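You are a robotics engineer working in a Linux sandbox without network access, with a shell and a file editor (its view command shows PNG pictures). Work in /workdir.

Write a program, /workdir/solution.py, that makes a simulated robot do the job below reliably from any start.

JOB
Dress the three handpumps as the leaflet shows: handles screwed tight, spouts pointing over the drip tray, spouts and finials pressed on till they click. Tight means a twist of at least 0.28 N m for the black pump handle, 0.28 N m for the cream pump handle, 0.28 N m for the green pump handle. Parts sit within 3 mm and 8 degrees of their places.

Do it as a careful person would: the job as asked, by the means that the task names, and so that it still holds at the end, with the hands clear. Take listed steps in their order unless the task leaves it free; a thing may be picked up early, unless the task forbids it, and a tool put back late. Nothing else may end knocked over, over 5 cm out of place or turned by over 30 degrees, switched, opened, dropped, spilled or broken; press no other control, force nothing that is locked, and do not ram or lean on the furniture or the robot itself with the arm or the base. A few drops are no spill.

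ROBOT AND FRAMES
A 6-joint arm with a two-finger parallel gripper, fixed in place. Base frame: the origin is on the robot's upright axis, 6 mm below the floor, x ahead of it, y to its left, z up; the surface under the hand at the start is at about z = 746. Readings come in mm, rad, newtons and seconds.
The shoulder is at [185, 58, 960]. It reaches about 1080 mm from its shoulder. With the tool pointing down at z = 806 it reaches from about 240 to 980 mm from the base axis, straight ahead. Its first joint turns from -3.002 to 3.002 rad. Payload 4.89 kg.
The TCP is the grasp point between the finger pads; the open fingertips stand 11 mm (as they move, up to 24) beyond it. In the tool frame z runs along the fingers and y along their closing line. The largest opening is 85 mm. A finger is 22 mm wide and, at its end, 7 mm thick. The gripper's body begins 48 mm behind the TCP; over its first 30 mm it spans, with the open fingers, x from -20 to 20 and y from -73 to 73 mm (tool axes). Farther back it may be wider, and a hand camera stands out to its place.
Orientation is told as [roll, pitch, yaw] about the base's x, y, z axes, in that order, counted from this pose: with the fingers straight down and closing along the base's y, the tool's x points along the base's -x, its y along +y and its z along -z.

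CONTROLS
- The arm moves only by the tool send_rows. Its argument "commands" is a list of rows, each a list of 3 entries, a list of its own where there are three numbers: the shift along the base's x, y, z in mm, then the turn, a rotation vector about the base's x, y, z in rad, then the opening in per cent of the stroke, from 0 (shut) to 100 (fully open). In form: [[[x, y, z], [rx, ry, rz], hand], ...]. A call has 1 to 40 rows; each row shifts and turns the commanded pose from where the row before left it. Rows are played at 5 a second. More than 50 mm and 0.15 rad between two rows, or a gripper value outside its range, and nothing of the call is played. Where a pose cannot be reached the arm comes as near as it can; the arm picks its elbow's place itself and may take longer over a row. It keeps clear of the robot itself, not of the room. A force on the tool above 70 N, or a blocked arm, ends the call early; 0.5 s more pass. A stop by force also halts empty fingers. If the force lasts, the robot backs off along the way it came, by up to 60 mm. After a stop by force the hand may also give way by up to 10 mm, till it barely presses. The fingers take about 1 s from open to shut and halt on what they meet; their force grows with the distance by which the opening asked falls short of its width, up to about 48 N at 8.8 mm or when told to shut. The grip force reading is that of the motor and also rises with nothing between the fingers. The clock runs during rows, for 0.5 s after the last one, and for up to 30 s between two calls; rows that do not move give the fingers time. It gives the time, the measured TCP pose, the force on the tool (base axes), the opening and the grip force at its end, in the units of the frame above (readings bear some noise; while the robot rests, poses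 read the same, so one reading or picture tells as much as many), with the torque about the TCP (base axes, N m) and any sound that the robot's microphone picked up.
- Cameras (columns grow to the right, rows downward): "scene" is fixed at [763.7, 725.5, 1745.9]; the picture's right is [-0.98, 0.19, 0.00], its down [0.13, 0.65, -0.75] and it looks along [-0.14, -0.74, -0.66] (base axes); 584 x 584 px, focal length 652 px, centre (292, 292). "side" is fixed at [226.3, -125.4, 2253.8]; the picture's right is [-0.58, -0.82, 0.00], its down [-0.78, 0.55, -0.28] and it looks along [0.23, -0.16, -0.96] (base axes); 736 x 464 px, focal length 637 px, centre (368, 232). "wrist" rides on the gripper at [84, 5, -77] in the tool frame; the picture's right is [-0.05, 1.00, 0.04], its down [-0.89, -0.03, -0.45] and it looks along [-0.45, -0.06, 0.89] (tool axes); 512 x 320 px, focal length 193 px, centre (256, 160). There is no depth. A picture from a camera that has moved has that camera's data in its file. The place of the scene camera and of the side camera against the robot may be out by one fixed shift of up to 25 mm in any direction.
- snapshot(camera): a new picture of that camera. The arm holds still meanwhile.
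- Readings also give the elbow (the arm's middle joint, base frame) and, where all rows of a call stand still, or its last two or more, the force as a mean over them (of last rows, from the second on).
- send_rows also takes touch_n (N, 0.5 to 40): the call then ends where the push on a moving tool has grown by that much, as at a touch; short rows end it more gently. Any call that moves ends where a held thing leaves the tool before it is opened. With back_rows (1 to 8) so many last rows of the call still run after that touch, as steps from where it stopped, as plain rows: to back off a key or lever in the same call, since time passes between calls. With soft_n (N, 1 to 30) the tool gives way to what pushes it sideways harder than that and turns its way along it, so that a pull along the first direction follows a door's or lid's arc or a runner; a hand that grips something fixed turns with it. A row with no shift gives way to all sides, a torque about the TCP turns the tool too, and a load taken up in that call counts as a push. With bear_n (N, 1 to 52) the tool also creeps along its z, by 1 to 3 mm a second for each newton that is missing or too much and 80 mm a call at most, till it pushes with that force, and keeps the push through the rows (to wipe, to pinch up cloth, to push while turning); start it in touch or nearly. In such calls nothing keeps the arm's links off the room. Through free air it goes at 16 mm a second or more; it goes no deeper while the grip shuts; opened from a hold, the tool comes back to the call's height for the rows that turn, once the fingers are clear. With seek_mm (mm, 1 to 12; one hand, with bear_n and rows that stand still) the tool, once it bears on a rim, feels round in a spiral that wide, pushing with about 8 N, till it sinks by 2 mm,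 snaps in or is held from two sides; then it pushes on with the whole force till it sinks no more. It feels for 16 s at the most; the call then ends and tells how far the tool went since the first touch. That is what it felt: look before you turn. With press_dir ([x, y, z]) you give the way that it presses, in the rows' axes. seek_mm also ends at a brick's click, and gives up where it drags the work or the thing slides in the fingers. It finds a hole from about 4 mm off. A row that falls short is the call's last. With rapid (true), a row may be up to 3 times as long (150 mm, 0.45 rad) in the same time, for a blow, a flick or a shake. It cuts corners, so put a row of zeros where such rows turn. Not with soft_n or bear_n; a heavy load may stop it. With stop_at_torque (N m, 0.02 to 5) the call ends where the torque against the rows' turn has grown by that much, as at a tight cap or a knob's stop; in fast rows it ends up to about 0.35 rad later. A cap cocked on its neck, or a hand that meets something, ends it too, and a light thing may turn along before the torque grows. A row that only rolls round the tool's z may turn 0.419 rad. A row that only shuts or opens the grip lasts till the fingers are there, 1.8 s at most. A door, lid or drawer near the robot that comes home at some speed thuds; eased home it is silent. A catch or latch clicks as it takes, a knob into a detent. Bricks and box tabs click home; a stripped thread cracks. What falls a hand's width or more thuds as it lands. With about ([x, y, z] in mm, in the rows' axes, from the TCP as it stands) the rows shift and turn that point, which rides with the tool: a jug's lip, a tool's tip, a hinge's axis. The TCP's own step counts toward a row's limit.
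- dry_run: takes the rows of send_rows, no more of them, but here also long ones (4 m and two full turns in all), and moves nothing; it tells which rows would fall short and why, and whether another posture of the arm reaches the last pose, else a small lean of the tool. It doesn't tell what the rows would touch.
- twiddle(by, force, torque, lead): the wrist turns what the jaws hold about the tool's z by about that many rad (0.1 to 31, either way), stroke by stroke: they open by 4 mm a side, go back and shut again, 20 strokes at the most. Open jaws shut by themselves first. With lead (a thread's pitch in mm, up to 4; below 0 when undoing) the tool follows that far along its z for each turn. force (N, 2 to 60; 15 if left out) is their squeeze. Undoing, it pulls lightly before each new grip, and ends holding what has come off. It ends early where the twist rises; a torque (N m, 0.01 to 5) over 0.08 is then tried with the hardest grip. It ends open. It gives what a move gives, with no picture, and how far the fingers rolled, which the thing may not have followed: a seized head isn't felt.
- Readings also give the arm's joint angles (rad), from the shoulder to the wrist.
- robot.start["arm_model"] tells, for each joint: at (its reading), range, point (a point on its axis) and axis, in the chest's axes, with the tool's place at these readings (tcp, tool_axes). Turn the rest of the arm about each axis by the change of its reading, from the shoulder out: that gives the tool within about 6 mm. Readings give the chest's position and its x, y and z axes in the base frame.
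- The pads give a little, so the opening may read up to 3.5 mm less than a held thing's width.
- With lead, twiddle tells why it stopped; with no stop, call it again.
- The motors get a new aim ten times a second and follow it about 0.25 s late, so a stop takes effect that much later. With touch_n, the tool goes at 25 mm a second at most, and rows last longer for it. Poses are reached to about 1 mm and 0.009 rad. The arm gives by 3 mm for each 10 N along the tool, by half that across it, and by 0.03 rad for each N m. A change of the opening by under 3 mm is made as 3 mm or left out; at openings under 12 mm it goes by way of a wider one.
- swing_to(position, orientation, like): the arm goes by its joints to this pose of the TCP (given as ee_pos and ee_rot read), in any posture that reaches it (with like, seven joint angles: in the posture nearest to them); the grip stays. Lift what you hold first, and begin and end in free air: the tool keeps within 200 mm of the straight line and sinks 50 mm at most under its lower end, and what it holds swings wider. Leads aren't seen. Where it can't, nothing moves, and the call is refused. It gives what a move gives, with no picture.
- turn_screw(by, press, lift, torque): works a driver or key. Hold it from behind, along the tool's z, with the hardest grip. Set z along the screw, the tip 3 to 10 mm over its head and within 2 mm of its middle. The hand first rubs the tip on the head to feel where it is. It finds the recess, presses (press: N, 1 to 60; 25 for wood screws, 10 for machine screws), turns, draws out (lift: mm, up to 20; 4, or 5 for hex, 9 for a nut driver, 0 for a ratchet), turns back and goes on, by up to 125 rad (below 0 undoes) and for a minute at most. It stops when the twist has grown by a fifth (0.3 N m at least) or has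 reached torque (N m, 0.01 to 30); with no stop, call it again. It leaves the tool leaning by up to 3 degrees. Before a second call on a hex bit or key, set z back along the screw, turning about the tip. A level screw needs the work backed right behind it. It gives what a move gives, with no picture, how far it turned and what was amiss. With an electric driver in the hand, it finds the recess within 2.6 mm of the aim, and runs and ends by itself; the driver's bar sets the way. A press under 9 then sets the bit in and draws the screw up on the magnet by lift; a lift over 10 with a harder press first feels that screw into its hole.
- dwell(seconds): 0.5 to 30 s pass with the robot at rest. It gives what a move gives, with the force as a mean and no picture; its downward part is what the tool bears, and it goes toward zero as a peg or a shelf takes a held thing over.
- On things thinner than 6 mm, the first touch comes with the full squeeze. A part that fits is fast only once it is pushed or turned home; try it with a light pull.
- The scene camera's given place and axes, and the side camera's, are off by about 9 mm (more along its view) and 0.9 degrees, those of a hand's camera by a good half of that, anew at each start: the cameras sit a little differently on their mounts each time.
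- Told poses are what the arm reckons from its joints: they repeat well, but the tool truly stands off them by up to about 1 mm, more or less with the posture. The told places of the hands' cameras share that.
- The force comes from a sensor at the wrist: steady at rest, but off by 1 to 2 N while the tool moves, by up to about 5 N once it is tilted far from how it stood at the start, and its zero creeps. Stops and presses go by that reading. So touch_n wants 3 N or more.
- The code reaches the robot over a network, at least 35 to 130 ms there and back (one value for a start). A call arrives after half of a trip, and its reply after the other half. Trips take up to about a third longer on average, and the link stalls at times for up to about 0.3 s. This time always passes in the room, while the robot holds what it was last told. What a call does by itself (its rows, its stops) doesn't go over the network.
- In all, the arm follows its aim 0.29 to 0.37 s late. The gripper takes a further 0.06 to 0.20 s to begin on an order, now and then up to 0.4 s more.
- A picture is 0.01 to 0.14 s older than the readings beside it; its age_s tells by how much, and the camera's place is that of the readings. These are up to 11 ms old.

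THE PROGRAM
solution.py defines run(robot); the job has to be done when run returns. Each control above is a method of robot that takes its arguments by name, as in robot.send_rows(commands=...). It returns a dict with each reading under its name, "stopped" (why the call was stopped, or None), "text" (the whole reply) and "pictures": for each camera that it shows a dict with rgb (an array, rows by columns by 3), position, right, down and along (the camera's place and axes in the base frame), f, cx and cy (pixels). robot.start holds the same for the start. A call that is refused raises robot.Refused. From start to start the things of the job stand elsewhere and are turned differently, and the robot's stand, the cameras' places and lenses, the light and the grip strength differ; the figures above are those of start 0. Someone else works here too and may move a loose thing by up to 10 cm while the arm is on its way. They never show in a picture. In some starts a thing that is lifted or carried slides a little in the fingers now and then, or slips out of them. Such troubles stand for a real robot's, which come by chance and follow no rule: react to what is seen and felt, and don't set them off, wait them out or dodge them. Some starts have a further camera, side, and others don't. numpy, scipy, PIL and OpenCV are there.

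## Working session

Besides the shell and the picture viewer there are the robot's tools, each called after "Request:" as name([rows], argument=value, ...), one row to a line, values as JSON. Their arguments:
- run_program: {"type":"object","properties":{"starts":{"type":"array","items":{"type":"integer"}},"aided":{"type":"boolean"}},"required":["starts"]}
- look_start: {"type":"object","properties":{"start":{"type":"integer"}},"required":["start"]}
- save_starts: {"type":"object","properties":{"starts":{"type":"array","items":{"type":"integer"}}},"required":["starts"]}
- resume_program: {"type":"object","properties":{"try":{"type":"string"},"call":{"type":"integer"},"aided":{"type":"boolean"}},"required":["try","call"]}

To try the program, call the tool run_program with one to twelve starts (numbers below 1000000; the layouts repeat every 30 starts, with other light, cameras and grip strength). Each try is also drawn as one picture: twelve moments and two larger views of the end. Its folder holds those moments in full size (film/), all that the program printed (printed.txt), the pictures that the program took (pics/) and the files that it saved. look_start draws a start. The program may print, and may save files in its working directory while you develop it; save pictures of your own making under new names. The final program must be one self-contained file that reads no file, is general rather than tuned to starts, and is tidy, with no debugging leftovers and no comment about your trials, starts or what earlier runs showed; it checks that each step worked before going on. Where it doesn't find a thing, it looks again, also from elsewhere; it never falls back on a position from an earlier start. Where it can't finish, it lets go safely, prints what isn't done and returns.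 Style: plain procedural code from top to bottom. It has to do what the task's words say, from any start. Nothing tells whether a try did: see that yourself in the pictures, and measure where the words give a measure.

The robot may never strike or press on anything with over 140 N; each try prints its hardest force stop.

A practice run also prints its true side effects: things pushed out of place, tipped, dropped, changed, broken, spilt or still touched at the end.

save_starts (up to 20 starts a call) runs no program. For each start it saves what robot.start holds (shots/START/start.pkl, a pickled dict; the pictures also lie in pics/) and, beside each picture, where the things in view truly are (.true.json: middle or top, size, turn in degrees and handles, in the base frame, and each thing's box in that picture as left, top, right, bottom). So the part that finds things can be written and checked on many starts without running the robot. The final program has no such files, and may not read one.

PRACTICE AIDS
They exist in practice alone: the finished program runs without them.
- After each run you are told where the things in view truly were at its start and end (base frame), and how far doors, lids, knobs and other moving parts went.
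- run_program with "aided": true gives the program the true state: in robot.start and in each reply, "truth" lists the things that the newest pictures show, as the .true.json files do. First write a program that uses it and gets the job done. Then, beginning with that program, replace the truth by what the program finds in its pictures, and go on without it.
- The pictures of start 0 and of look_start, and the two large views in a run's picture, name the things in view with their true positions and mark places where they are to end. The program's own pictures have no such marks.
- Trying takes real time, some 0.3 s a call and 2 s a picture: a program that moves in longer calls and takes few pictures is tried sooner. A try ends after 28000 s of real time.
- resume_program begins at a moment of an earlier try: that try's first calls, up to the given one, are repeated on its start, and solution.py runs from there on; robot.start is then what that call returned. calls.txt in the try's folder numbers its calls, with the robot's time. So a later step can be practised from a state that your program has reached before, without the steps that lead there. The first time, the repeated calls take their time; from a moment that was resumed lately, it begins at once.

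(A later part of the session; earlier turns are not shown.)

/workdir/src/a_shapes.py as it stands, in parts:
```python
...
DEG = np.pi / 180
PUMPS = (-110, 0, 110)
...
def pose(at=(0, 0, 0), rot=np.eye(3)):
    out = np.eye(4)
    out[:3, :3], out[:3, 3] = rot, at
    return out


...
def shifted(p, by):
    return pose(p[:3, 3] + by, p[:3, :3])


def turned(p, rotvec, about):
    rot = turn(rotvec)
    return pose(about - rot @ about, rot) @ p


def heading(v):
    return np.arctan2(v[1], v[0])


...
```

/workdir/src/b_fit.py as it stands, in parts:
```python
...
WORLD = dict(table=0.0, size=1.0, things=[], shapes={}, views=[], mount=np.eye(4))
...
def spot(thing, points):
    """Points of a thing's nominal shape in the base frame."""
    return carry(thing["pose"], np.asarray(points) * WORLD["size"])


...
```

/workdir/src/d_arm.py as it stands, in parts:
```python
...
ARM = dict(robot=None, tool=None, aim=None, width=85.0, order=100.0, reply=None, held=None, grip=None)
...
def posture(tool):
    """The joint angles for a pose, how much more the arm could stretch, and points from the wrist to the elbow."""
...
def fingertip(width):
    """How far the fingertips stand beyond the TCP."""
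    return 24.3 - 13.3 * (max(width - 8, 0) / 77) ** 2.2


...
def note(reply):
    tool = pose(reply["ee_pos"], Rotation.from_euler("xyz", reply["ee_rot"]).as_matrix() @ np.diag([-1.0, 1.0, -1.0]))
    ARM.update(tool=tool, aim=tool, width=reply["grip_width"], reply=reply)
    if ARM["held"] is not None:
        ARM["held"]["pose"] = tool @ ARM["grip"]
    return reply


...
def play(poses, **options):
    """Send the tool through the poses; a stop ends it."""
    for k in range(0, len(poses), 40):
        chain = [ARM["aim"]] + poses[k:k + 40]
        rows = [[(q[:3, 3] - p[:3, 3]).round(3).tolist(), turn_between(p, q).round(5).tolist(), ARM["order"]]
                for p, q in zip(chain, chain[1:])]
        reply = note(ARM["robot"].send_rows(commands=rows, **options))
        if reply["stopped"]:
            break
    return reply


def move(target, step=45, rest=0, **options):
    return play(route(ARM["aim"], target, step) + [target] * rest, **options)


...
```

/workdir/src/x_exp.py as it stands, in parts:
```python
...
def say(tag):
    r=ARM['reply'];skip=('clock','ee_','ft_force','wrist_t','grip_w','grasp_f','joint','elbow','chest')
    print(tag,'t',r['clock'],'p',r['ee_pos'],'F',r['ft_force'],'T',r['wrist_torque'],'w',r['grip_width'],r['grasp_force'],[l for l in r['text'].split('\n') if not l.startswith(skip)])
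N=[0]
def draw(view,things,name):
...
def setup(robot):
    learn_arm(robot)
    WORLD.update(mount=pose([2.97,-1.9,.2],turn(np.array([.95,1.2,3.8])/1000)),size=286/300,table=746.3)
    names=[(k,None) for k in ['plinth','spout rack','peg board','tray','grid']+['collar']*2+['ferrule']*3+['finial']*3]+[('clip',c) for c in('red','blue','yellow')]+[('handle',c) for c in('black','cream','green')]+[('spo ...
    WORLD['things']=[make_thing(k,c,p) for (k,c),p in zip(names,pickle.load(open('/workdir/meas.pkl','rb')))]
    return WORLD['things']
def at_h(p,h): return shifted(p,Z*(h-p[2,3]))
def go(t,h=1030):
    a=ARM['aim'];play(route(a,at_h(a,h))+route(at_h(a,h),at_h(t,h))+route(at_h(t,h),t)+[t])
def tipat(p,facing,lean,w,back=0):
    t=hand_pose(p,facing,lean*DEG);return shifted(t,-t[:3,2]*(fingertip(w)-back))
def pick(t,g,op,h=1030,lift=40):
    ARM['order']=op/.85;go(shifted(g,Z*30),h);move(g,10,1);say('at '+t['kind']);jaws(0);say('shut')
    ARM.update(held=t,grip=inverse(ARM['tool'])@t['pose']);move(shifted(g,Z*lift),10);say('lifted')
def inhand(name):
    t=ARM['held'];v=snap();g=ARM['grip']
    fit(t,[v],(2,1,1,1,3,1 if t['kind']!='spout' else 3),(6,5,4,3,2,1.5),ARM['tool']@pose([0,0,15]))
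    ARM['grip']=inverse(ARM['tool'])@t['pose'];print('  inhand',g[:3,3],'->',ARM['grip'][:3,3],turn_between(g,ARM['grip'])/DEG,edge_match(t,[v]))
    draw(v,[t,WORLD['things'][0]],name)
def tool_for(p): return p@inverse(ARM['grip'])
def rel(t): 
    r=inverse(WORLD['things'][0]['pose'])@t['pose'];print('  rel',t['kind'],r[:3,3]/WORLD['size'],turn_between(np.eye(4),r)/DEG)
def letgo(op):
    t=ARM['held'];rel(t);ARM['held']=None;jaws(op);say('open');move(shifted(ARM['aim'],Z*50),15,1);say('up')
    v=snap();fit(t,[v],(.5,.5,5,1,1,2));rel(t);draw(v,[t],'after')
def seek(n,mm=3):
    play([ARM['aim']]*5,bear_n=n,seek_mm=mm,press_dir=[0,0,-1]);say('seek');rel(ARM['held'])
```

Request:
run_program(starts=[0], aided=true)

```text
start 0: the program ran to its end; ended at 178 s after 89 calls; force stops 0; side effects: pull cups tipped; picture: runs/005_start0/film.png
truly, at the start (base frame, mm): drip tray middle [467.0, -302.0, 756.0], turned 40.0 degrees; drip grid middle [458.0, -592.0, 760.0], turned -41.0 degrees; pillar collar middle [632.0, -89.0, 753.0], turned -122.0 degrees; red pump clip middle [231.0, -382.0, 781.0], turned 67.0 degrees; handle ferrule middle [662.0, 51.0, 759.0], turned 115.0 degrees; pillar collar middle [522.0, -86.0, 753.0], turned -132.0 degrees; blue pump clip middle [184.0, -548.0, 781.0], turned -93.0 degrees; handle ferrule middle [830.0, -344.0, 759.0], turned -92.0 degrees; pillar collar middle [1009.0, -313.0, 753.0], turned -149.0 degrees; yellow pump clip middle [338.0, -672.0, 781.0], turned 63.0 degrees; handle ferrule middle [756.0, -273.0, 759.0], turned -44.0 degrees; black pump handle middle [670.0, -136.0, 761.0], turned 157.0 degrees; brass finial middle [315.0, -320.0, 760.0], turned -7.0 degrees; swan neck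 spout middle [165.0, -645.0, 840.0], turned -127.0 degrees; cream pump handle middle [670.0, 21.0, 761.0], turned -79.0 degrees; brass finial middle [805.0, -232.0, 760.0], turned 100.0 degrees
truly, at the end (base frame, mm): drip tray middle [468.0, -304.0, 756.0], turned 40.0 degrees; drip grid middle [629.0, -453.0, 766.0], turned -130.0 degrees; pillar collar middle [632.0, -89.0, 753.0], turned -122.0 degrees; red pump clip middle [231.0, -382.0, 781.0], turned 67.0 degrees; handle ferrule middle [662.0, 51.0, 759.0], turned 115.0 degrees; pillar collar middle [522.0, -86.0, 753.0], turned -132.0 degrees; blue pump clip middle [184.0, -548.0, 781.0], turned -93.0 degrees; handle ferrule middle [830.0, -344.0, 759.0], turned -92.0 degrees; pillar collar middle [1009.0, -313.0, 753.0], turned -149.0 degrees; yellow pump clip middle [338.0, -672.0, 781.0], turned 63.0 degrees; handle ferrule middle [756.0, -273.0, 759.0], turned -44.0 degrees; black pump handle middle [670.0, -136.0, 761.0], turned 157.0 degrees; brass finial middle [315.0, -320.0, 760.0], turned -7.0 degrees; swan neck spout middle [667.0, -350.0, 856.0], turned -134.0 degrees; cream pump handle middle [670.0, 21.0, 761.0], turned -79.0 degrees; brass finial middle [805.0, -232.0, 760.0], turned 100.0 degrees
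7, -0.2] T [-0.13, 0.01, -0.09] w 30.1 0.0 ['mean force: [0.42, 0.86, -0.1]']
up t 115.5 p [639.7, -327.5, 886.0] F [0.1, 0.7, -0.9] T [-0.11, -0.04, -0.08] w 30.1 0.0 []
  rel spout [-113.45   55.92   33.42] [ 1.26  3.19 -1.86]
at spout t 122.3 p [223.0, -687.8, 838.3] F [0.7, 0.5, 0.2] T [-0.07, 0.11, -0.1] w 30.1 0.1 []
shut t 123.9 p [222.9, -687.8, 838.4] F [0.4, 0.4, 0.2] T [-0.07, 0.12, -0.1] w 9.5 47.8 ['mean force: [0.26, 0.54, 0.32]']
lifted t 125.6 p [223.0, -687.8, 879.2] F [0.1, 0.5, -1.1] T [-0.07, 0.04, -0.07] w 9.5 48.1 []
  inhand [30.97 -0.44 72.23] -> [31.96 -2.43 71.51] [ 0.43  1.37 -5.2 ] (np.float64(0.4120472790904545), np.float64(103.43685996989518))
  rel spout [ 0.09 54.62 50.09] [-0.24 -0.22  0.35]
seek t 135.2 p [572.4, -405.6, 854.6] F [0.2, 0.1, 1.4] T [-0.05, 0.07, -0.08] w 9.5 47.7 ['mean force: [-1.19, 0.74, 7.05]', 'the tool went since the first touch: [0.4, 0.3, -11.6]', 'stopped in row 5: it sank and bears again, or is held from two sides; the commanded pose is now the measured one']
  rel spout [ 2.57 54.58 31.53] [-0.06 -1.37 -0.17]
  rel spout [ 2.57 54.58 31.53] [-0.06 -1.37 -0.17]
open t 136.7 p [572.6, -405.8, 853.6] F [0.1, 0.2, 0.2] T [-0.02, 0.03, -0.07] w 30.1 0.0 ['mean force: [0.12, 0.43, 0.33]']
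up t 138.3 p [572.7, -405.7, 903.7] F [0.2, 0.1, -0.3] T [-0.04, 0.04, -0.06] w 30.1 0.1 []
  rel spout [-0.55 54.06 31.29] [-0.66 -0.13 -4.69]
at spout t 144.3 p [311.0, -753.8, 896.8] F [-0.2, 0.4, 0.7] T [-0.08, -0.04, -0.01] w 30.1 0.1 []
shut t 146.0 p [310.9, -753.9, 896.9] F [-0.8, 0.0, 1.1] T [-0.18, 0.02, 0.0] w 9.5 48.0 ['mean force: [-0.58, -0.13, 0.99]']
lifted t 147.7 p [311.5, -753.5, 936.8] F [-0.2, 0.0, -3.0] T [-0.1, -0.14, -0.02] w 9.5 47.8 []
  inhand [  4.6    0.31 136.82] -> [ -2.63   0.5  136.84] [-0.08 -2.68 -0.36] (np.float64(0.19896365954556347), np.float64(164.00454206894213))
  rel spout [110.04  54.66  50.07] [-0.24  0.16  0.02]
seek t 173.7 p [508.6, -484.5, 873.2] F [-1.0, 1.8, 8.2] T [-0.07, -0.11, -0.04] w 0.0 36.4 ['mean force: [-0.24, 0.77, 7.12]', 'the tool went since the first touch: [-0.4, 2.3, -0.8]']
  rel spout [109.17  53.52 -10.45] [ 0.04 -0.19  1.06]
  rel spout [109.17  53.52 -10.45] [ 0.04 -0.19  1.06]
open t 175.8 p [508.7, -484.5, 873.3] F [0.4, -0.2, 0.5] T [-0.04, -0.01, -0.03] w 30.1 0.0 ['mean force: [0.36, 0.14, 1.22]']
up t 177.4 p [508.4, -484.4, 921.2] F [-0.1, 0.4, -0.2] T [-0.07, -0.01, -0.03] w 30.1 0.0 []
  rel spout [106.95  53.5  -15.11] [ 0.03  0.91 -0.71]
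```

```bash
cd /workdir; head -c 7500 $(ls -d runs/* | tail -1)/printed.txt
```

```text
[-1.13  0.14  1.5   1.64  1.57 -1.13] [-1.134, 0.141, 0.0, 1.496, 1.637, 1.571, -1.134]
go t 3.9 p [399.9, -199.4, 799.7] F [-0.4, -0.2, 0.6] T [0.02, -0.06, 0.0] w 85.1 0.0 []
0 [400.0, -199.6, 799.8] [0.002, -0.002, -0.703] 4.7
0 [400.0, -199.6, 799.8] [0.002, -0.002, -0.703] 5.6
0.3 [400.0, -199.6, 799.8] [0.002, -0.002, -0.703] 6.4
0.3 [400.0, -199.6, 799.8] [0.002, -0.002, -0.703] 7.3
0.3 [401.2, -200.0, 799.8] [0.002, -0.002, -0.702] 8.1
0.3 [401.1, -200.0, 799.8] [0.002, -0.002, -0.703] 9.0
-0.3 [401.1, -200.0, 799.8] [0.002, -0.002, -0.703] 9.8
-0.3 [401.1, -200.0, 799.8] [0.002, -0.002, -0.703] 10.7
-0.3 [400.0, -199.7, 799.8] [0.002, -0.002, -0.703] 11.5
-0.3 [400.1, -199.7, 799.8] [0.002, -0.002, -0.703] 12.4
2 [402.2, -200.2, 799.9] [0.002, -0.002, -0.702] 13.2
-2 [400.1, -199.8, 799.7] [0.002, -0.002, -0.703] 14.1
0 [400.2, -199.8, 799.7] [0.002, -0.002, -0.703] 14.9
touch 85 tip 10.6 t 18.8 p [399.6, -200.0, 756.9] F [-0.5, -0.4, 1.3] T [0.05, -0.02, 0.01] w 85.1 0.1 ["stopped in row 7: the force on the tool changed by as much as was asked; the commanded pose now lies on the row's line, as far along as the tool got"]
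touch 55 tip 19.7 t 23.8 p [400.1, -199.6, 766.0] F [-0.6, 0.0, 0.4] T [0.01, -0.05, 0.02] w 55.3 0.1 ["stopped in row 6: the force on the tool changed by as much as was asked; the commanded pose now lies on the row's line, as far along as the tool got"]
touch 25 tip 23.5 t 29.0 p [400.5, -200.6, 769.8] F [-0.2, 0.3, 0.5] T [-0.05, -0.03, 0.0] w 25.2 0.0 ["stopped in row 7: the force on the tool changed by as much as was asked; the commanded pose now lies on the row's line, as far along as the tool got"]
touch 0 tip 23.5 t 34.1 p [400.7, -200.5, 769.8] F [-0.2, 0.1, 0.3] T [-0.03, -0.02, 0.0] w 0.0 35.4 ["stopped in row 7: the force on the tool changed by as much as was asked; the commanded pose now lies on the row's line, as far along as the tool got"]
at tray t 40.2 p [485.3, -323.7, 790.5] F [-1.7, 1.5, 27.9] T [0.09, -0.04, -0.01] w 25.6 3.0 []
shut t 42.2 p [486.2, -323.6, 790.7] F [-0.6, -0.2, 1.8] T [-0.04, -0.07, -0.03] w 0.0 38.2 ['mean force: [-1.07, 1.9, 28.69]', 'stopped in row 1: the held thing left the tool; the commanded pose is now the measured one']
lifted t 43.1 p [485.2, -322.0, 811.5] F [-0.1, 0.5, -0.6] T [-0.06, -0.01, -0.03] w 0.0 38.8 ['stopped in row 3: the held thing left the tool; the commanded pose is now the measured one']
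  inhand [29.46 -0.33 44.25] -> [32.03  0.04 44.05] [-0.99  0.53 -0.39] (np.float64(0.12211353411817032), np.float64(1081.5780525842226))
down t 51.0 p [649.0, -467.7, 789.6] F [-0.4, 0.4, 0.6] T [-0.07, -0.04, 0.01] w 0.0 38.7 []
  rel tray [  0.65 120.76  -1.38] [ -0.16  -0.33 179.9 ]
open t 52.5 p [649.1, -467.3, 788.5] F [-0.5, 0.3, 0.4] T [-0.05, -0.07, -0.01] w 16.0 0.1 ['mean force: [-0.54, 0.13, 0.67]']
up t 54.1 p [648.9, -467.2, 838.8] F [-0.2, -0.1, -0.2] T [0.01, -0.03, -0.03] w 16.0 0.0 []
  rel tray [  0.68 118.9   -3.01] [ -0.23  -1.67 179.98]
at grid t 61.1 p [419.5, -556.9, 786.6] F [-0.3, 0.4, 0.7] T [-0.07, -0.02, -0.03] w 30.1 0.0 []
shut t 62.8 p [419.5, -556.9, 786.5] F [-0.1, 0.3, 0.8] T [-0.06, 0.03, -0.02] w 13.1 47.7 ['mean force: [-0.36, 0.28, 0.95]']
lifted t 64.4 p [419.1, -556.4, 826.8] F [-0.5, 0.4, -1.5] T [-0.03, -0.03, -0.03] w 13.1 48.3 []
  inhand [  0.43 -51.86  40.1 ] -> [  0.66 -51.49  40.92] [-0.24 -0.21 -0.12] (np.float64(0.7612368142919514), np.float64(702.3469690678651))
down t 74.7 p [659.3, -408.4, 792.4] F [-0.5, 0.1, 0.4] T [0.09, -0.16, -0.01] w 13.1 48.1 ["stopped in row 16: the force on the tool changed by as much as was asked; the commanded pose now lies on the row's line, as far along as the tool got"]
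  rel grid [ -0.36 121.02   5.65] [ 0.21 -0.1  -0.17]
open t 75.9 p [659.3, -408.4, 792.4] F [-0.3, 0.0, 0.3] T [-0.01, -0.03, -0.01] w 24.5 0.0 ['mean force: [-0.45, 0.04, 0.44]']
up t 77.6 p [658.8, -409.1, 842.5] F [-0.5, 0.8, -0.1] T [-0.13, -0.06, -0.02] w 24.5 0.1 []
  rel grid [ -0.76 120.67   7.3 ] [ 1.88 -0.64 -0.41]
at spout t 84.8 p [140.0, -624.4, 839.3] F [-0.2, 0.7, 0.3] T [-0.11, -0.03, -0.06] w 29.5 0.0 []
shut t 86.4 p [139.8, -624.7, 839.4] F [-0.9, -0.4, 0.1] T [-0.2, 0.04, -0.07] w 9.5 47.9 ['mean force: [-0.51, -0.18, 0.31]']
lifted t 88.1 p [138.8, -624.4, 879.9] F [0.5, 0.7, -1.3] T [-0.1, 0.05, -0.1] w 9.5 47.3 []
  inhand [32.44 -0.24 71.5 ] -> [32.93  0.33 71.75] [-0.01 -0.22  0.02] (np.float64(0.34800047803402073), np.float64(92.68825386831269))
  rel spout [-110.05   54.44   50.54] [-0.09 -0.12  0.02]
seek t 104.5 p [640.7, -327.3, 856.3] F [1.6, 2.3, 0.1] T [-0.06, 0.02, -0.1] w 9.5 47.5 ['mean force: [-0.86, 1.02, 6.04]', 'the tool went since the first touch: [-2.3, -1.7, 0.2]', 'stopped in row 5: it sank and bears again, or is held from two sides; the commanded pose is now the measured one']
  rel spout [-109.76   54.88   32.68] [0.39 1.72 0.02]
bear t 106.2 p [640.7, -327.3, 855.9] F [-0.1, 3.9, 18.0] T [0.01, 0.17, -0.1] w 9.5 47.8 ['mean force: [0.46, 4.12, 13.91]']
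  rel spout [-109.75   55.45   32.28] [0.79 1.71 0.14]
bear t 107.8 p [640.7, -327.4, 855.9] F [-0.6, 6.0, 22.3] T [0.09, 0.19, -0.08] w 9.5 48.3 ['mean force: [-0.42, 4.95, 21.96]']
  rel spout [-109.89   55.52   32.29] [0.79 1.87 0.1 ]
bear t 109.5 p [640.7, -327.1, 855.8] F [-1.5, 4.4, 28.3] T [0.13, 0.19, -0.06] w 9.5 47.7 ['mean force: [-1.05, 4.9, 27.71]']
  rel spout [-109.91   55.65   32.19] [1.02 1.71 0.14]
bear t 111.1 p [640.3, -327.3, 855.4] F [-2.4, 5.5, 38.7] T [0.15, 0.18, -0.07] w 9.5 47.9 ['mean force: [-2.78, 6.08, 37.46]']
  rel spout [-109.77   55.71   31.79] [1.19 1.91 0.13]
  rel spout [-109.77   55.71   31.79] [1.19 1.91 0.13]
open t 113.8 p [640.3, -327.1, 855.9] F [0.2, 0.7, -0.2] T [-0.13, 0.01, -0.09] w 30.1 0.0 ['mean force: [0.42, 0.86, -0.1]']
up t 115.5 p [639.7, -327.5, 886.0] F [0.1, 0.7, -0.9] T [-0.11, -0.04, -0.08] w 30.1 0.0 []
  rel spout [-113.45   55.92   33.42] [ 1.26  3.19 -1.86]
at spout t 122.3 p [223.0, -687.8, 838.3] F [0.7, 0.5, 0.2] T [-0.07, 0.11, -0.1] w 30.1 0.1 []
shut t 123.9 p [222.9, -687.8, 838.4] F [0.4, 0.4, 0.2] T [-0.07, 0.12, -0.1] w 9.5 47.8 ['mean force: [0.26, 0.54, 0.32]']
lifted t 125.6 p [223.0, -687.8, 879.2] F [0.1, 0.5, -1.1] T [-0.07, 0.04, -0.07] w 9.5 48.1 []
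  inhand [30.97 -0.44 72.23] -> [31.96 -2.43 71.51] [ 0.43  1.37 -5.2 ] (np.float64(0.4120472790904545), np.float64(103.43685996989518))
  rel spout [ 0.09 54.62 50.09] [-0.24 -0.22  0.35]
seek t 135.2 p [572.4, -405.6, 854.6] F [0.2, 0.1, 1.4] T [-0.05, 0.07, -0.08] w 9.5 47.7 ['mean force: [-1.19, 0.74, 7.05]', 'the tool went since the first touch: [0.4, 0.3, -11.6]', 'stopped in row 5: it sank and bears again, or is held from two sides; the commanded pose is now the measured one']
  rel spout [ 2.57 54.58 31.53] [-0.06 -1.37 -0.17]
  rel spout [ 2.57 54.58 31.53] [-0.06 -1.37 -0.17]
open t 136.7 p [572.6, -405.8, 853.6] F [0.1, 0.2, 0.2] T [-0.02, 0.03, -0.07] w 30.1 0.0 ['mean force: [0.12, 0.43, 0.33]']
up t 138.3 p [572.7, -405.7, 903.7] F [0.2, 0.1, -0.3] T [-0.04, 0.04, -0.06] w 30.1 0.1 []
  rel spout [-0.55 54.06 31.29] [-0.66 -0.13 -4.69]
at spout t 144.3 p [311.0, -753.8, 896.8] F [-0.2, 0.4, 0.7] T [-0.08, -0.04, -0.01] w 30.1 0.1 []
shut t 146.0 p [310.9, -753.9, 896.9] F [-0.8, 0.0, 1.1] T [-0.18, 0.02, 0.0] w 9.5 48.0 ['mean force: [-0.58, -0.13, 0.99]']
lifted t 147.7 p [311.5, -753.5, 936.8] F [-0.2, 0.0, -3.0] T [-0.1, -0.14, -0.02] w 9.5 47.8 []
  inhand [  4.6    0.31 136.82] -> [ -2.63   0.5 
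```

```bash
cd /workdir; ls runs/005_start0 runs/005_start0/film; python -c "
from PIL import Image
print(Image.open('runs/005_start0/film.png').size)"
```

```text
runs/005_start0:
calls.txt
d01_tray.png
d02_after.png
d03_grid.png
d04_after.png
d05_spout.png
d06_after.png
d07_spout.png
d08_after.png
d09_spout.png
d10_after.png
film
film.png
pics
printed.txt
solution.py

runs/005_start0/film:
00_0s.png
01_11s.png
02_21s.png
03_31s.png
04_47s.png
05_59s.png
06_75s.png
07_94s.png
08_111s.png
09_131s.png
10_146s.png
11_178s.png
(1280, 1000)
```

View /workdir/runs/005_start0/film.png

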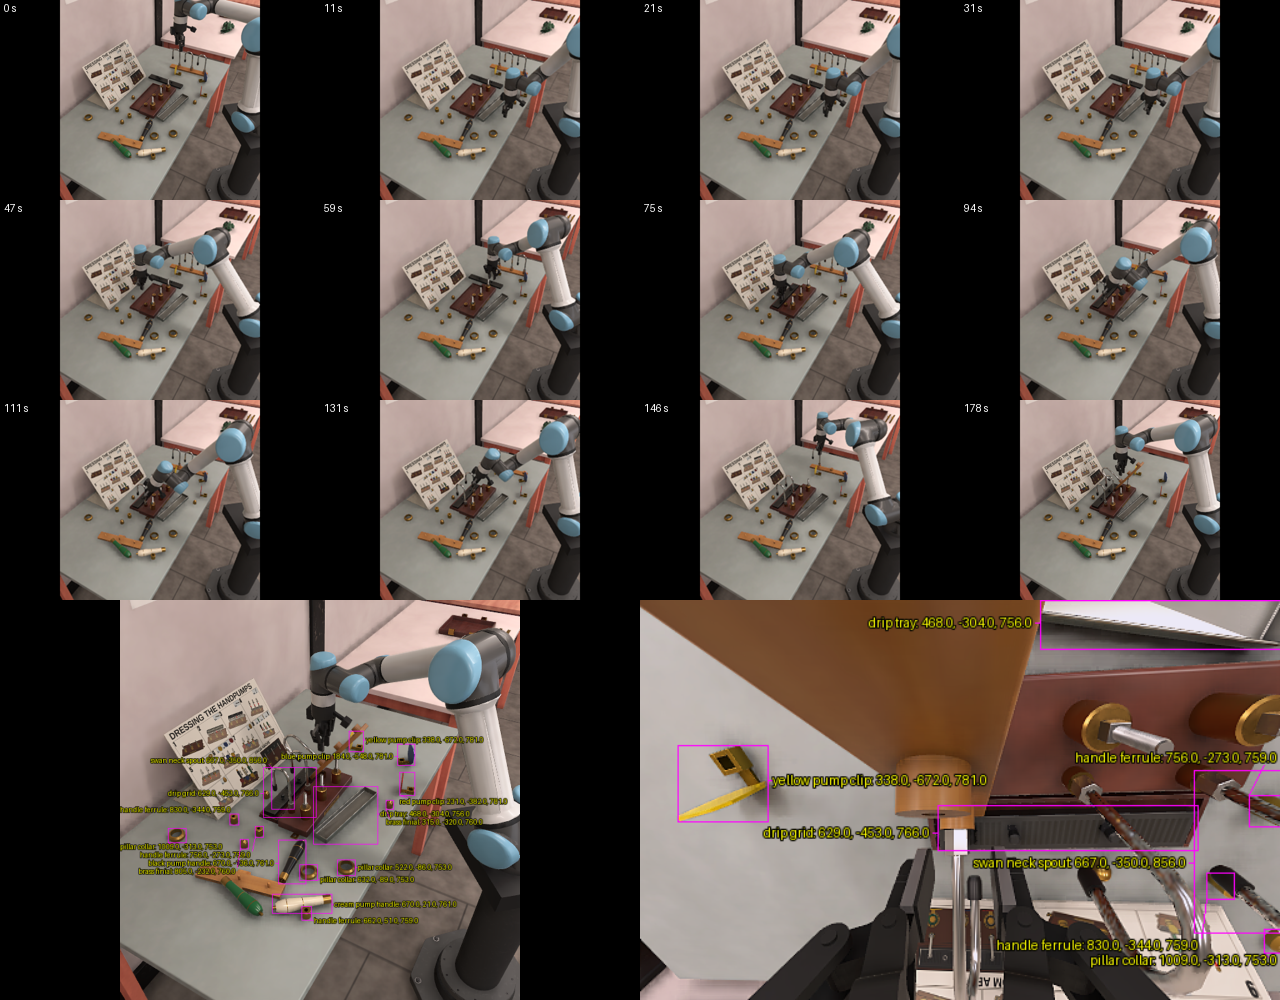

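```bash
cd /workdir
python -c "
import cv2,numpy as np
a=[cv2.imread('runs/005_start0/'+n)[60:560,262:762] for n in ('d05_spout.png','d06_after.png','d08_after.png')]
cv2.imwrite('v/a.png',np.hstack(a))"; sed -n 50,70p runs/005_start0/calls.txt | tr '\n' ';'
```

```text
50 75.9 s send_rows;51 77.6 s send_rows;52 77.6 s snapshot;53 83.1 s send_rows;54 84.8 s send_rows;55 86.4 s send_rows;56 88.1 s send_rows;57 93.9 s send_rows;58 94.0 s snapshot;59 95.3 s send_rows;60 104.5 s send_rows;61 106.2 s send_rows;62 107.8 s send_rows;63 109.5 s send_rows;64 111.1 s send_rows;65 113.8 s send_rows;66 115.5 s send_rows;67 115.5 s snapshot;68 120.8 s send_rows;69 122.3 s send_rows;70 123.9 s send_rows;
```

View /workdir/v/a.png

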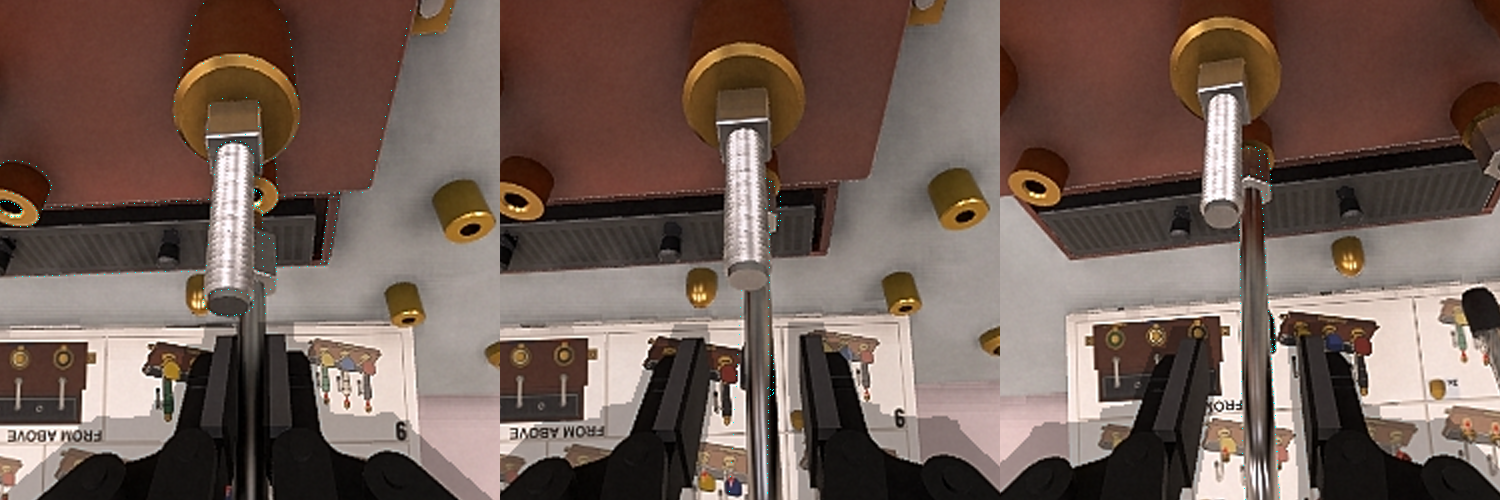

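```bash
cd /workdir; python - <<'E'
s=open('src/d_arm.py').read()
s=s.replace('''        reply = note(ARM["robot"].send_rows(commands=rows, **options))
        if reply["stopped"]:
            break
''','''        reply = note(ARM["robot"].send_rows(commands=rows, **options))
        if reply["stopped"] or "bear_n" in options:
            break
        ARM["aim"] = chain[-1]
''')
s=s.replace('24.3 - 13.3 * (max(width - 8, 0) / 77) ** 2.2','24 - 13.2 * (max(width - 8, 0) / 77) ** 2.4')
open('src/d_arm.py','w').write(s)
s=open('src/x_exp.py').read()
s=s.replace("[l for l in r['text'].split('\\n') if not l.startswith(skip)])","[l[:110] for l in r['text'].split('\\n') if not l.startswith(skip+('mean',))],[k for k in r if k not in KEYS]);KEYS.update(r)").replace("N=[0]","N=[0];KEYS=set()")
s+='''
def truth(name):
    r=ARM['robot'].snapshot(camera='scene');print('  TRUTH',[(t['centre'],t['yaw'],t['tilt']) for t in r['truth'] if name in t['name']])
def down(d,f=4,step=2):
    move(shifted(ARM['aim'],-Z*d),step,touch_n=f);say('down');rel(ARM['held']) if ARM['held'] else 0
def press(ds=(4,8,12,16,19)):
    a=ARM['aim']
    for d in ds:
        r=move(shifted(a,-Z*d),2,1);say('press')
        if 'click' in r['text']: break
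    move(a,4,1);say('eased')
def height(t): return (t['pose'][2,3]-WORLD['table'])/WORLD['size']
def insert(goal,entry,name,h=1100):
    T=ARM['held'];s=WORLD['size'];g0=(goal[2,3]-WORLD['table'])/s
    go(tool_for(shifted(goal,Z*(entry[0]-g0+12)*s)),h);inhand(name);move(tool_for(shifted(goal,Z*(entry[0]-g0+3)*s)),4,1);rel(T)
    for k in range(3):
        down((height(T)-g0+2)*s)
        if height(T)<g0+3: break
        seek(8)
'''
open('src/x_exp.py','w').write(s)
E
cat > e2.py <<'E'
def run(robot):
    th=setup(robot);P=th[0];s=WORLD['size'];back=heading(P['pose'][:3,1])
    slot=lambda x,y,z:P['pose']@pose(np.array([x,y,z])*s)
    def spun(goal,facing):
        t=tool_for(goal);return turned(goal,Z*(facing-heading(np.cross(t[:3,1],Z))),goal[:3,3])
    T=th[3];pick(T,tipat(spot(T,[0,28,9]),heading(-T['pose'][:3,0]),0,2),25)
    goal=slot(0,121,4);go(tool_for(shifted(goal,Z*30)));inhand('tray');move(tool_for(shifted(goal,Z*14)),8,1)
    down(20);letgo(16)
    T=th[4];pick(T,tipat(spot(T,[-55,0,18]),heading(T['pose'][:3,1]),0,11),30)
    goal=slot(0,121,6);go(tool_for(shifted(goal,Z*35)));inhand('grid');move(tool_for(shifted(goal,Z*26)),8,1)
    down(30);letgo(25)
    for n,(k,z,lean,off) in enumerate([(0,65,30,-40),(2,65,30,40),(1,135,0,0)]):
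        T=th[19+k];g=tipat(spot(T,[0,0,9])+Z*(z-9)*s,heading(T['pose'][:3,1])+off*DEG,lean,10,16)
        pick(T,g,30)
        insert(slot(PUMPS[n],55,30),[48],'spout');press();rel(T)
        letgo(30)
        if n==0: truth('spout')
    T=th[5];pick(T,tipat(spot(T,[0,0,7])+[1,0,0],0,25,51),68)
    insert(spun(slot(-110,0,27),back),[133],'collar');letgo(66)
    T=th[13];pick(T,tipat(spot(T,[0,-35.5,44]),heading(-T['pose'][:3,0]),0,4),25)
    insert(slot(-110,0,73),[133],'clip');letgo(20)
    T=th[7];pick(T,tipat(spot(T,[0,0,8]),back+1.2,0,25),42)
    insert(spun(slot(-110,0,89),back),[133],'ferrule');letgo(40)
    truth('')
    T=th[16];ax=T['pose'][:3,2];g=tipat(spot(T,[0,0,100]),heading(-ax),25,33,10);pick(T,g,50,lift=60)
    goal=spun(slot(-110,0,127),back-.9);print(posture(tool_for(goal)))
    insert(goal,[133],'handle');letgo(60);truth('black')
    go(at_h(ARM['aim'],1120),1120)
E
cat src/a_shapes.py src/b_fit.py src/d_arm.py src/x_exp.py e2.py > solution.py
```

```text
(no output)
```

Request:
run_program(starts=[0], aided=true)

```text
start 0: the program ran to its end; ended at 325 s after 135 calls; force stops 1, the hardest at 70 N; side effects: none; picture: runs/006_start0/film.png
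truly, at the start (base frame, mm): drip tray middle [467.0, -302.0, 756.0], turned 40.0 degrees; drip grid middle [458.0, -592.0, 760.0], turned -41.0 degrees; pillar collar middle [632.0, -89.0, 753.0], turned -122.0 degrees; red pump clip middle [231.0, -382.0, 781.0], turned 67.0 degrees; handle ferrule middle [662.0, 51.0, 759.0], turned 115.0 degrees; pillar collar middle [522.0, -86.0, 753.0], turned -132.0 degrees; blue pump clip middle [184.0, -548.0, 781.0], turned -93.0 degrees; handle ferrule middle [830.0, -344.0, 759.0], turned -92.0 degrees; pillar collar middle [1009.0, -313.0, 753.0], turned -149.0 degrees; yellow pump clip middle [338.0, -672.0, 781.0], turned 63.0 degrees; handle ferrule middle [756.0, -273.0, 759.0], turned -44.0 degrees; black pump handle middle [670.0, -136.0, 761.0], turned 157.0 degrees; brass finial middle [315.0, -320.0, 760.0], turned -7.0 degrees; swan neck spout middle [165.0, -645.0, 840.0], turned -127.0 degrees; cream pump handle middle [670.0, 21.0, 761.0], turned -79.0 degrees; brass finial middle [805.0, -232.0, 760.0], turned 100.0 degrees
truly, at the end (base frame, mm): drip tray middle [626.0, -448.0, 762.0], turned -130.0 degrees; drip grid middle [625.0, -449.0, 770.0], turned -130.0 degrees; pillar collar middle [632.0, -89.0, 753.0], turned -122.0 degrees; red pump clip middle [596.0, -287.0, 852.0], turned -130.0 degrees; handle ferrule middle [662.0, 51.0, 759.0], turned 115.0 degrees; pillar collar middle [604.0, -294.0, 782.0], turned -173.0 degrees; blue pump clip middle [184.0, -548.0, 781.0], turned -93.0 degrees; handle ferrule middle [830.0, -344.0, 759.0], turned -92.0 degrees; pillar collar middle [1009.0, -313.0, 753.0], turned -149.0 degrees; yellow pump clip middle [338.0, -672.0, 781.0], turned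 63.0 degrees; handle ferrule middle [604.0, -295.0, 846.0], turned -113.0 degrees; black pump handle middle [675.0, -140.0, 761.0], turned 159.0 degrees; brass finial middle [315.0, -320.0, 760.0], turned -7.0 degrees; swan neck spout middle [670.0, -346.0, 856.0], turned -125.0 degrees; cream pump handle middle [670.0, 21.0, 761.0], turned -79.0 degrees; brass finial middle [805.0, -232.0, 760.0], turned 100.0 degrees
4  0.24 57.39]
  rel ferrule [-110.6     0.83   89.84] [-0.04  0.24 57.39]
open t 296.8 p [604.9, -293.9, 864.6] F [-0.3, -0.2, 0.2] T [0.0, -0.06, -0.01] w 40.3 0.2 [] []
up t 298.5 p [604.8, -293.7, 915.2] F [-0.2, 0.2, 0.1] T [-0.05, -0.03, 0.0] w 40.3 0.1 [] []
  rel ferrule [-110.97    0.69   89.62] [ 0.38 -0.3  57.38]
  TRUTH [([626.0, -448.0, 762.0], -130.0, 0), ([625.0, -449.0, 770.0], -130.0, 0), ([632.0, -89.0, 753.0], -122.0, 0), ([595.0, -287.0, 852.0], -130.0, 0), ([662.0, 51.0, 759.0], 115.0, 0), ([604.0, -294.0, 782.0], -173.0, 0), ([184.0, -548.0, 781.0], -93.0, 0), ([830.0, -344.0, 759.0], -92.0, 0), ([1009.0, -313.0, 753.0], -149.0, 0), ([338.0, -672.0, 781.0], 63.0, 0), ([605.0, -294.0, 846.0], -111.0, 0), ([670.0, -136.0, 761.0], 157.0, 87), ([315.0, -320.0, 760.0], -7.0, 0), ([670.0, -346.0, 856.0], -125.0, 3), ([670.0, 21.0, 761.0], -79.0, 87), ([805.0, -232.0, 760.0], 100.0, 0)]
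at handle t 305.9 p [668.9, -144.8, 804.1] F [1.1, 19.2, 51.6] T [-6.35, 3.88, -1.38] w 50.4 0.0 ['stops so far: 1, the hardest at 70 N'] ['stops so far']
shut t 307.9 p [668.0, -143.9, 803.8] F [3.3, 28.1, 54.8] T [-6.18, 3.65, -1.59] w 0.0 37.6 ['stops so far: 1, the hardest at 70 N'] []
lifted t 309.6 p [660.2, -151.3, 811.6] F [3.7, 9.3, 4.1] T [-1.04, 0.52, -0.3] w 0.0 38.4 ['stops so far: 1, the hardest at 70 N', 'stopped in row 4: the held thing left the tool; the commanded pose is now the measured one'] []
(array([-0.98,  0.92,  0.86,  0.64,  1.01,  0.29]), np.float64(74.51607081130021), array([[ 595.85, -560.53, 1041.52],
       [ 568.13, -519.06, 1150.63],
       [ 453.08, -605.96, 1132.44],
       [ 248.59, -282.01, 1216.1 ]]))
  inhand [-68.19   9.46  69.69] -> [-69.44  10.39  69.46] [-0.27 -0.03 -0.52] (np.float64(0.14705682032352035), np.float64(425.2027955313963))
  rel handle [-108.38    4.22  134.11] [ -0.58  -3.23 130.3 ]
down t 319.9 p [599.5, -333.4, 957.8] F [2.4, 3.6, -0.2] T [-0.25, 0.05, 0.49] w 0.0 38.4 ['stops so far: 1, the hardest at 70 N'] []
  rel handle [-108.3     4.29  125.82] [ -0.58  -3.23 130.3 ]
  rel handle [-108.3     4.29  125.82] [ -0.58  -3.23 130.3 ]
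open t 321.7 p [599.5, -333.4, 957.8] F [2.3, 3.7, -0.1] T [-0.28, 0.06, 0.5] w 59.9 0.1 ['stops so far: 1, the hardest at 70 N'] []
up t 323.4 p [599.6, -332.8, 1007.6] F [2.0, 3.3, -0.7] T [-0.16, 0.0, 0.44] w 59.9 0.0 ['stops so far: 1, the hardest at 70 N'] []
  rel handle [-108.92    1.98  119.27] [ -0.89  -1.26 130.25]
  TRUTH [([675.0, -140.0, 761.0], 159.0, 87)]
```

```bash
cd /workdir; head -c -2400 $(ls -d runs/* | tail -1)/printed.txt | grep -v "^up \|^open\|^at \|^eased" | sed 's/stopped in row [0-9]*: the force on the tool changed by.*/TOUCH/; s/np.float64//g; s/ \[\]//g; s/ t [0-9.]* p/ /; s/\(\.[0-9][0-9]\)[0-9]\{4,\}/\1/g; s/  */ /g'
```

```text
shut [449.8, -281.4, 778.7] F [-0.2, 0.4, 0.6] T [-0.09, -0.02, -0.03] w 2.9 42.5 ['mean force']
lifted [449.4, -281.2, 818.7] F [0.1, 0.0, -1.5] T [-0.01, 0.02, -0.01] w 2.9 42.9
 inhand [ 0.03 26.42 32.45] -> [ 0.04 27.08 32.65] [0.7 0.08 0.03] ((0.71), (297.0))
down [646.7, -465.0, 784.8] F [-0.3, -0.2, 0.4] T [-0.01, -0.02, 0.02] w 2.9 42.3 ['TOUCH
 rel tray [ -0.64 120.83 6.65] [-0.21 -0.08 -0.14]
 rel tray [ -0.64 120.83 6.65] [-0.21 -0.08 -0.14]
 rel tray [ -0.79 120.82 4.59] [0.65 0.25 0. ]
shut [418.7, -556.8, 786.8] F [-0.5, 0.0, 0.7] T [-0.06, -0.14, -0.02] w 13.1 48.1
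lifted [418.7, -556.4, 827.2] F [-0.3, 0.2, -1.9] T [0.02, 0.01, -0.01] w 13.1 47.8
 inhand [ -0.15 -52.29 40.71] -> [ 0.21 -51.27 41.04] [-0.05 0.01 -0.03] ((0.75), (704.85))
down [658.7, -408.9, 796.3] F [-0.6, 0.1, -0.3] T [-0.02, -0.09, -0.01] w 13.1 47.8 ['TOUCH
 rel grid [ 0.33 121.95 9.77] [ 0.16 -0.12 0.38]
 rel grid [ 0.33 121.95 9.77] [ 0.16 -0.12 0.38]
 rel grid [ 0.48 122.35 13.01] [ 7.92 -0.2 -0.04]
shut [139.8, -621.5, 828.9] F [-1.1, -0.7, -0.1] T [0.05, -0.03, -0.01] w 9.5 47.9
lifted [139.7, -621.9, 869.5] F [-0.9, 0.4, -1.5] T [-0.07, -0.06, 0.02] w 9.5 48.3
 inhand [30.47 -0.22 60.94] -> [33.73 2.24 59.89] [-0.02 2.04 1.89] ((0.31), (186.73))
 rel spout [-109.86 54.51 51.21] [ 0.22 0.17 -0.39]
down [641.1, -322.7, 859.2] F [-1.0, 0.1, 1.2] T [0.03, -0.07, 0.05] w 9.5 47.5 ['TOUCH
 rel spout [-109.87 54.36 46.49] [ 0.22 0.17 -0.39]
seek [643.9, -322.5, 845.6] F [-1.2, -0.1, 1.6] T [-0.03, -0.18, 0.07] w 9.5 47.5 ['the tool went since the first touch: [2.9, 0.3, -13.5]', 'stopped in row 5: it sank and bears again, or is held from two sides; the commanded pose is now the measured o'] ['the tool went since the first touch']
 rel spout [-112.57 53.46 32.06] [-2.18 0.64 0.33]
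down [643.9, -322.5, 845.6] F [-1.0, -0.2, 1.4] T [0.06, -0.11, 0.04] w 9.5 48.3 ['TOUCH
 rel spout [-112.65 53.34 32.05] [-2.27 0.71 0.33]
press [644.1, -322.4, 845.4] F [-2.2, -0.1, 8.6] T [-0.01, -0.13, 0.05] w 9.5 47.7
press [644.4, -322.4, 845.4] F [-3.8, 0.4, 14.9] T [-0.04, -0.12, 0.07] w 9.5 47.7
press [644.7, -321.7, 845.5] F [-5.4, 1.0, 23.4] T [-0.04, 0.03, 0.03] w 9.5 47.9
press [644.8, -321.6, 845.4] F [-6.9, 0.9, 32.2] T [0.05, 0.11, 0.06] w 9.5 47.7
press [644.8, -321.7, 845.3] F [-8.0, 1.4, 37.7] T [0.01, 0.18, 0.11] w 9.5 47.9
 rel spout [-113.76 53.51 32.26] [-2.27 0.71 0.33]
 rel spout [-113.76 53.51 32.26] [-2.27 0.71 0.33]
 rel spout [-111.67 53.01 31.96] [-3.02 0.63 4.25]
 TRUTH [([670.0, -346.0, 856.0], -124.0, 3)]
shut [304.3, -751.8, 851.5] F [7.1, 2.7, 45.2] T [1.88, 2.09, -0.5] w 24.8 47.6
lifted [303.6, -751.5, 869.2] F [1.9, 2.4, -1.9] T [-0.12, 0.05, -0.12] w 9.5 47.7
 inhand [38.91 -3.69 82.72] -> [40.51 -1.68 82.58] [-0.45 0.71 2.32] ((0.21), (250.43))
 rel spout [-0.37 55.37 52.41] [-0.05 0.04 -0. ]
down [572.5, -405.2, 888.1] F [0.8, 0.9, 0.1] T [-0.13, 0.03, -0.06] w 9.5 47.9 ['TOUCH
 rel spout [-0.25 55.34 52.41] [-0.01 0. 0.09]
seek [573.0, -407.8, 887.8] F [3.0, 3.7, 4.7] T [-0.01, -0.03, -0.12] w 9.5 48.1 ['the tool went since the first touch: [0.6, -2.9, -0.3]']
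 rel spout [ 1.16 57.67 52.11] [ 0.06 0.26 -1.03]
down [572.9, -407.5, 887.8] F [1.9, 1.4, -0.1] T [-0.12, 0.09, -0.1] w 9.5 48.2 ['TOUCH
 rel spout [ 1.23 57.63 52.12] [ 0.22 0.08 -0.26]
seek [568.9, -408.1, 873.5] F [1.5, 1.0, -0.6] T [-0.13, 0.11, -0.07] w 9.5 48.7 ['the tool went since the first touch: [-4.0, -0.6, -14.3]', 'stopped in row 5: it sank and bears again, or is held from two sides; the commanded pose is now the measured o']
 rel spout [ 5.76 53.74 37.04] [-0.41 -0.76 0.32]
down [568.8, -408.1, 873.5] F [1.4, 1.0, 0.4] T [-0.14, 0.14, -0.09] w 9.5 47.8 ['TOUCH
 rel spout [ 5.83 53.66 37.04] [-0.41 -0.76 0.32]
seek [566.0, -402.4, 868.1] F [-1.7, 0.2, 6.4] T [-0.21, 0.39, -0.06] w 9.5 47.8 ['the tool went since the first touch: [-2.7, 5.7, -5.3]']
 rel spout [ 3.61 45.12 31.29] [-1.86 -1.02 0.33]
press [566.5, -402.6, 868.1] F [0.2, 0.8, 15.3] T [-0.2, 0.44, -0.07] w 9.5 47.8
press [567.2, -402.5, 867.5] F [2.8, 1.7, 21.5] T [-0.21, 0.32, -0.09] w 9.5 47.5
press [568.0, -402.6, 867.2] F [5.2, 2.6, 29.1] T [-0.05, 0.3, -0.1] w 9.5 47.7
press [569.0, -402.7, 866.8] F [8.3, 4.0, 37.2] T [-0.01, 0.2, -0.16] w 9.5 48.2
press [570.0, -403.2, 866.3] F [10.4, 5.3, 42.0] T [0.12, 0.15, -0.17] w 9.5 48.0
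 rel spout [ 1.73 45.77 29.21] [-1.57 -0.57 0.41]
 rel spout [ 1.73 45.77 29.21] [-1.57 -0.57 0.41]
 rel spout [ 1.2 46.33 32.02] [-1.39 -0.29 -0. ]
shut [224.6, -688.8, 893.4] F [-0.4, 0.4, 0.6] T [-0.03, -0.01, -0.02] w 9.5 48.0
lifted [224.6, -688.8, 933.2] F [0.2, 0.4, -1.1] T [-0.06, 0.06, -0.03] w 9.5 48.1
 inhand [ 0.58 -0.97 133.56] -> [ 3.86 -0.99 133.52] [ 0.13 1.48 -0.01] ((0.52), (177.92))
 rel spout [108.95 55.64 48.03] [0.44 0.15 0.13]
down [507.1, -484.8, 923.4] F [0.0, 0.9, 0.5] T [-0.14, -0.02, -0.04] w 9.5 48.1 ['TOUCH
 rel spout [109.03 55.71 45.72] [0.44 0.15 0.13]
seek [504.4, -483.5, 910.2] F [-0.1, 0.0, 0.6] T [-0.07, -0.05, -0.02] w 9.5 48.0 ['the tool went since the first touch: [-2.8, 1.5, -13.5]', 'stopped in row 5: it sank and bears again, or is held from two sides; the commanded pose is now the measured o']
 rel spout [110.11 52.8 31.88] [0.49 0.03 0.01]
down [504.3, -483.4, 910.2] F [0.1, 0.3, 0.3] T [-0.08, -0.03, -0.02] w 9.5 48.1 ['TOUCH
 rel spout [110.1 52.79 31.88] [0.55 0.03 0.01]
press [504.4, -483.6, 910.0] F [-0.4, 1.4, 8.4] T [0.03, 0.05, -0.02] w 9.5 47.0
press [504.4, -483.7, 909.9] F [-0.9, 1.9, 15.3] T [0.18, 0.11, -0.01] w 9.5 47.7
press [504.4, -483.9, 909.8] F [-1.9, 3.4, 23.7] T [0.24, 0.12, -0.01] w 9.5 47.4
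press [504.6, -483.5, 909.4] F [-3.1, 3.6, 31.3] T [0.27, 0.14, -0.03] w 9.5 47.1
press [504.3, -484.0, 909.2] F [-1.7, 3.4, 37.1] T [0.28, 0.14, -0.04] w 9.5 47.4
 rel spout [110.42 54.02 31.92] [1.01 0.09 0.01]
 rel spout [110.42 54.02 31.92] [1.01 0.09 0.01]
 rel spout [109.46 54.21 34.26] [ 0.95 -0.3 -1.16]
shut [513.1, -85.1, 772.1] F [1.1, 1.1, 0.2] T [-0.22, 0.03, -0.08] w 50.0 46.3
lifted [513.0, -84.9, 812.2] F [1.4, 1.2, -1.6] T [-0.19, 0.15, -0.07] w 50.0 46.1
 inhand [ 3.76 0.33 26.75] -> [ 3.67 0.71 26.96] [ 0.03 0.6 -0.05] ((0.71), (478.26))
 rel collar [-109.98 0.29 137.47] [ 0.05 -0.28 87.93]
down [597.7, -288.6, 800.9] F [0.5, 0.4, 0.1] T [-0.07, 0.1, -0.06] w 50.0 45.4 ['TOUCH
 rel collar [-109.62 0.24 30.18] [ 0.14 -0.37 87.93]
seek [596.9, -287.9, 800.6] F [0.8, 1.2, 0.7] T [-0.12, 0.01, -0.07] w 50.0 46.0 ['the tool went since the first touch: [-1.1, 0.5, -0.1]', 'stopped in row 5: it sank and bears again, or is held from two sides; the commanded pose is now the measured o']
 rel collar [-109.55 -0.71 29.92] [ 0.37 -0.67 87.5 ]
down [596.9, -287.9, 800.6] F [0.4, 0.8, 0.8] T [-0.12, 0.01, -0.09] w 50.0 46.1 ['TOUCH
 rel collar [-109.55 -0.71 29.92] [ 0.37 -0.67 87.5 ]
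 rel collar [-109.55 -0.71 29.92] [ 0.37 -0.67 87.5 ]
 rel collar [-109.67 -0.75 29.48] [-0.05 0.18 87.93]
shut [251.3, -390.4, 812.1] F [-0.2, -0.5, 0.4] T [0.03, -0.04, 0.0] w 3.6 43.7
lifted [251.9, -390.0, 852.5] F [-0.6, -0.1, -0.3] T [-0.03, -0.11, -0.03] w 3.6 43.7
 inhand [ 0.68 -33.29 65.74] -> [ -0.5 -32.18 66.42] [-0.43 -1.87 -0.22] ((0.77), (446.12))
 rel clip [-109.77 -0.2 136.53] [-0.03 0.2 -0.28]
down [580.7, -271.2, 896.8] F [-0.9, -0.2, 0.7] T [0.08, -0.07, -0.02] w 3.6 43.8 ['TOUCH
 rel clip [-109.46 -0.07 88.38] [-0.03 0.15 -0.16]
seek [578.1, -271.0, 883.2] F [-0.2, -0.1, 1.0] T [-0.01, -0.05, -0.01] w 3.6 43.7 ['the tool went since the first touch: [-2.2, 0.0, -13.3]', 'stopped in row 5: it sank and bears again, or is held from two sides; the commanded pose is now the measured o']
 rel clip [-108.91 -1.3 74.59] [0.77 0.66 0.55]
down [578.1, -271.0, 883.2] F [0.0, -0.3, 0.5] T [0.0, -0.05, -0.02] w 3.6 44.1 ['TOUCH
 rel clip [-108.91 -1.3 74.59] [0.77 0.66 0.55]
 rel clip [-108.91 -1.3 74.59] [0.77 0.66 0.55]
 rel clip [-107.65 -0.55 76.79] [ 1.88 0. -2.13]
shut [756.1, -272.1, 777.9] F [-0.1, 0.4, 0.7] T [-0.07, -0.01, 0.01] w 23.6 47.4
lifted [756.9, -272.3, 817.7] F [-0.1, 0.3, -1.1] T [-0.04, -0.02, -0.03] w 23.6 48.1
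 inhand [ 0.29 -0.3 31.6 ] -> [-0.06 0.69 32.66] [0.22 0.54 0.01] ((0.77), (129.58))
 rel ferrule [-110.77 0.55 135.05] [-0.04 0.24 57.39]
down [604.9, -293.9, 864.6] F [-0.5, -0.3, 0.6] T [-0.01, -0.1, -0.01] w 23.2 48.0 ['TOUCH
 rel ferrule [-110.6 0.83 89.84] [-0.04 0.24 57.39]
 rel ferrule [-110.6 0.83 89.84] [-0.04 0.24 57.39]
```

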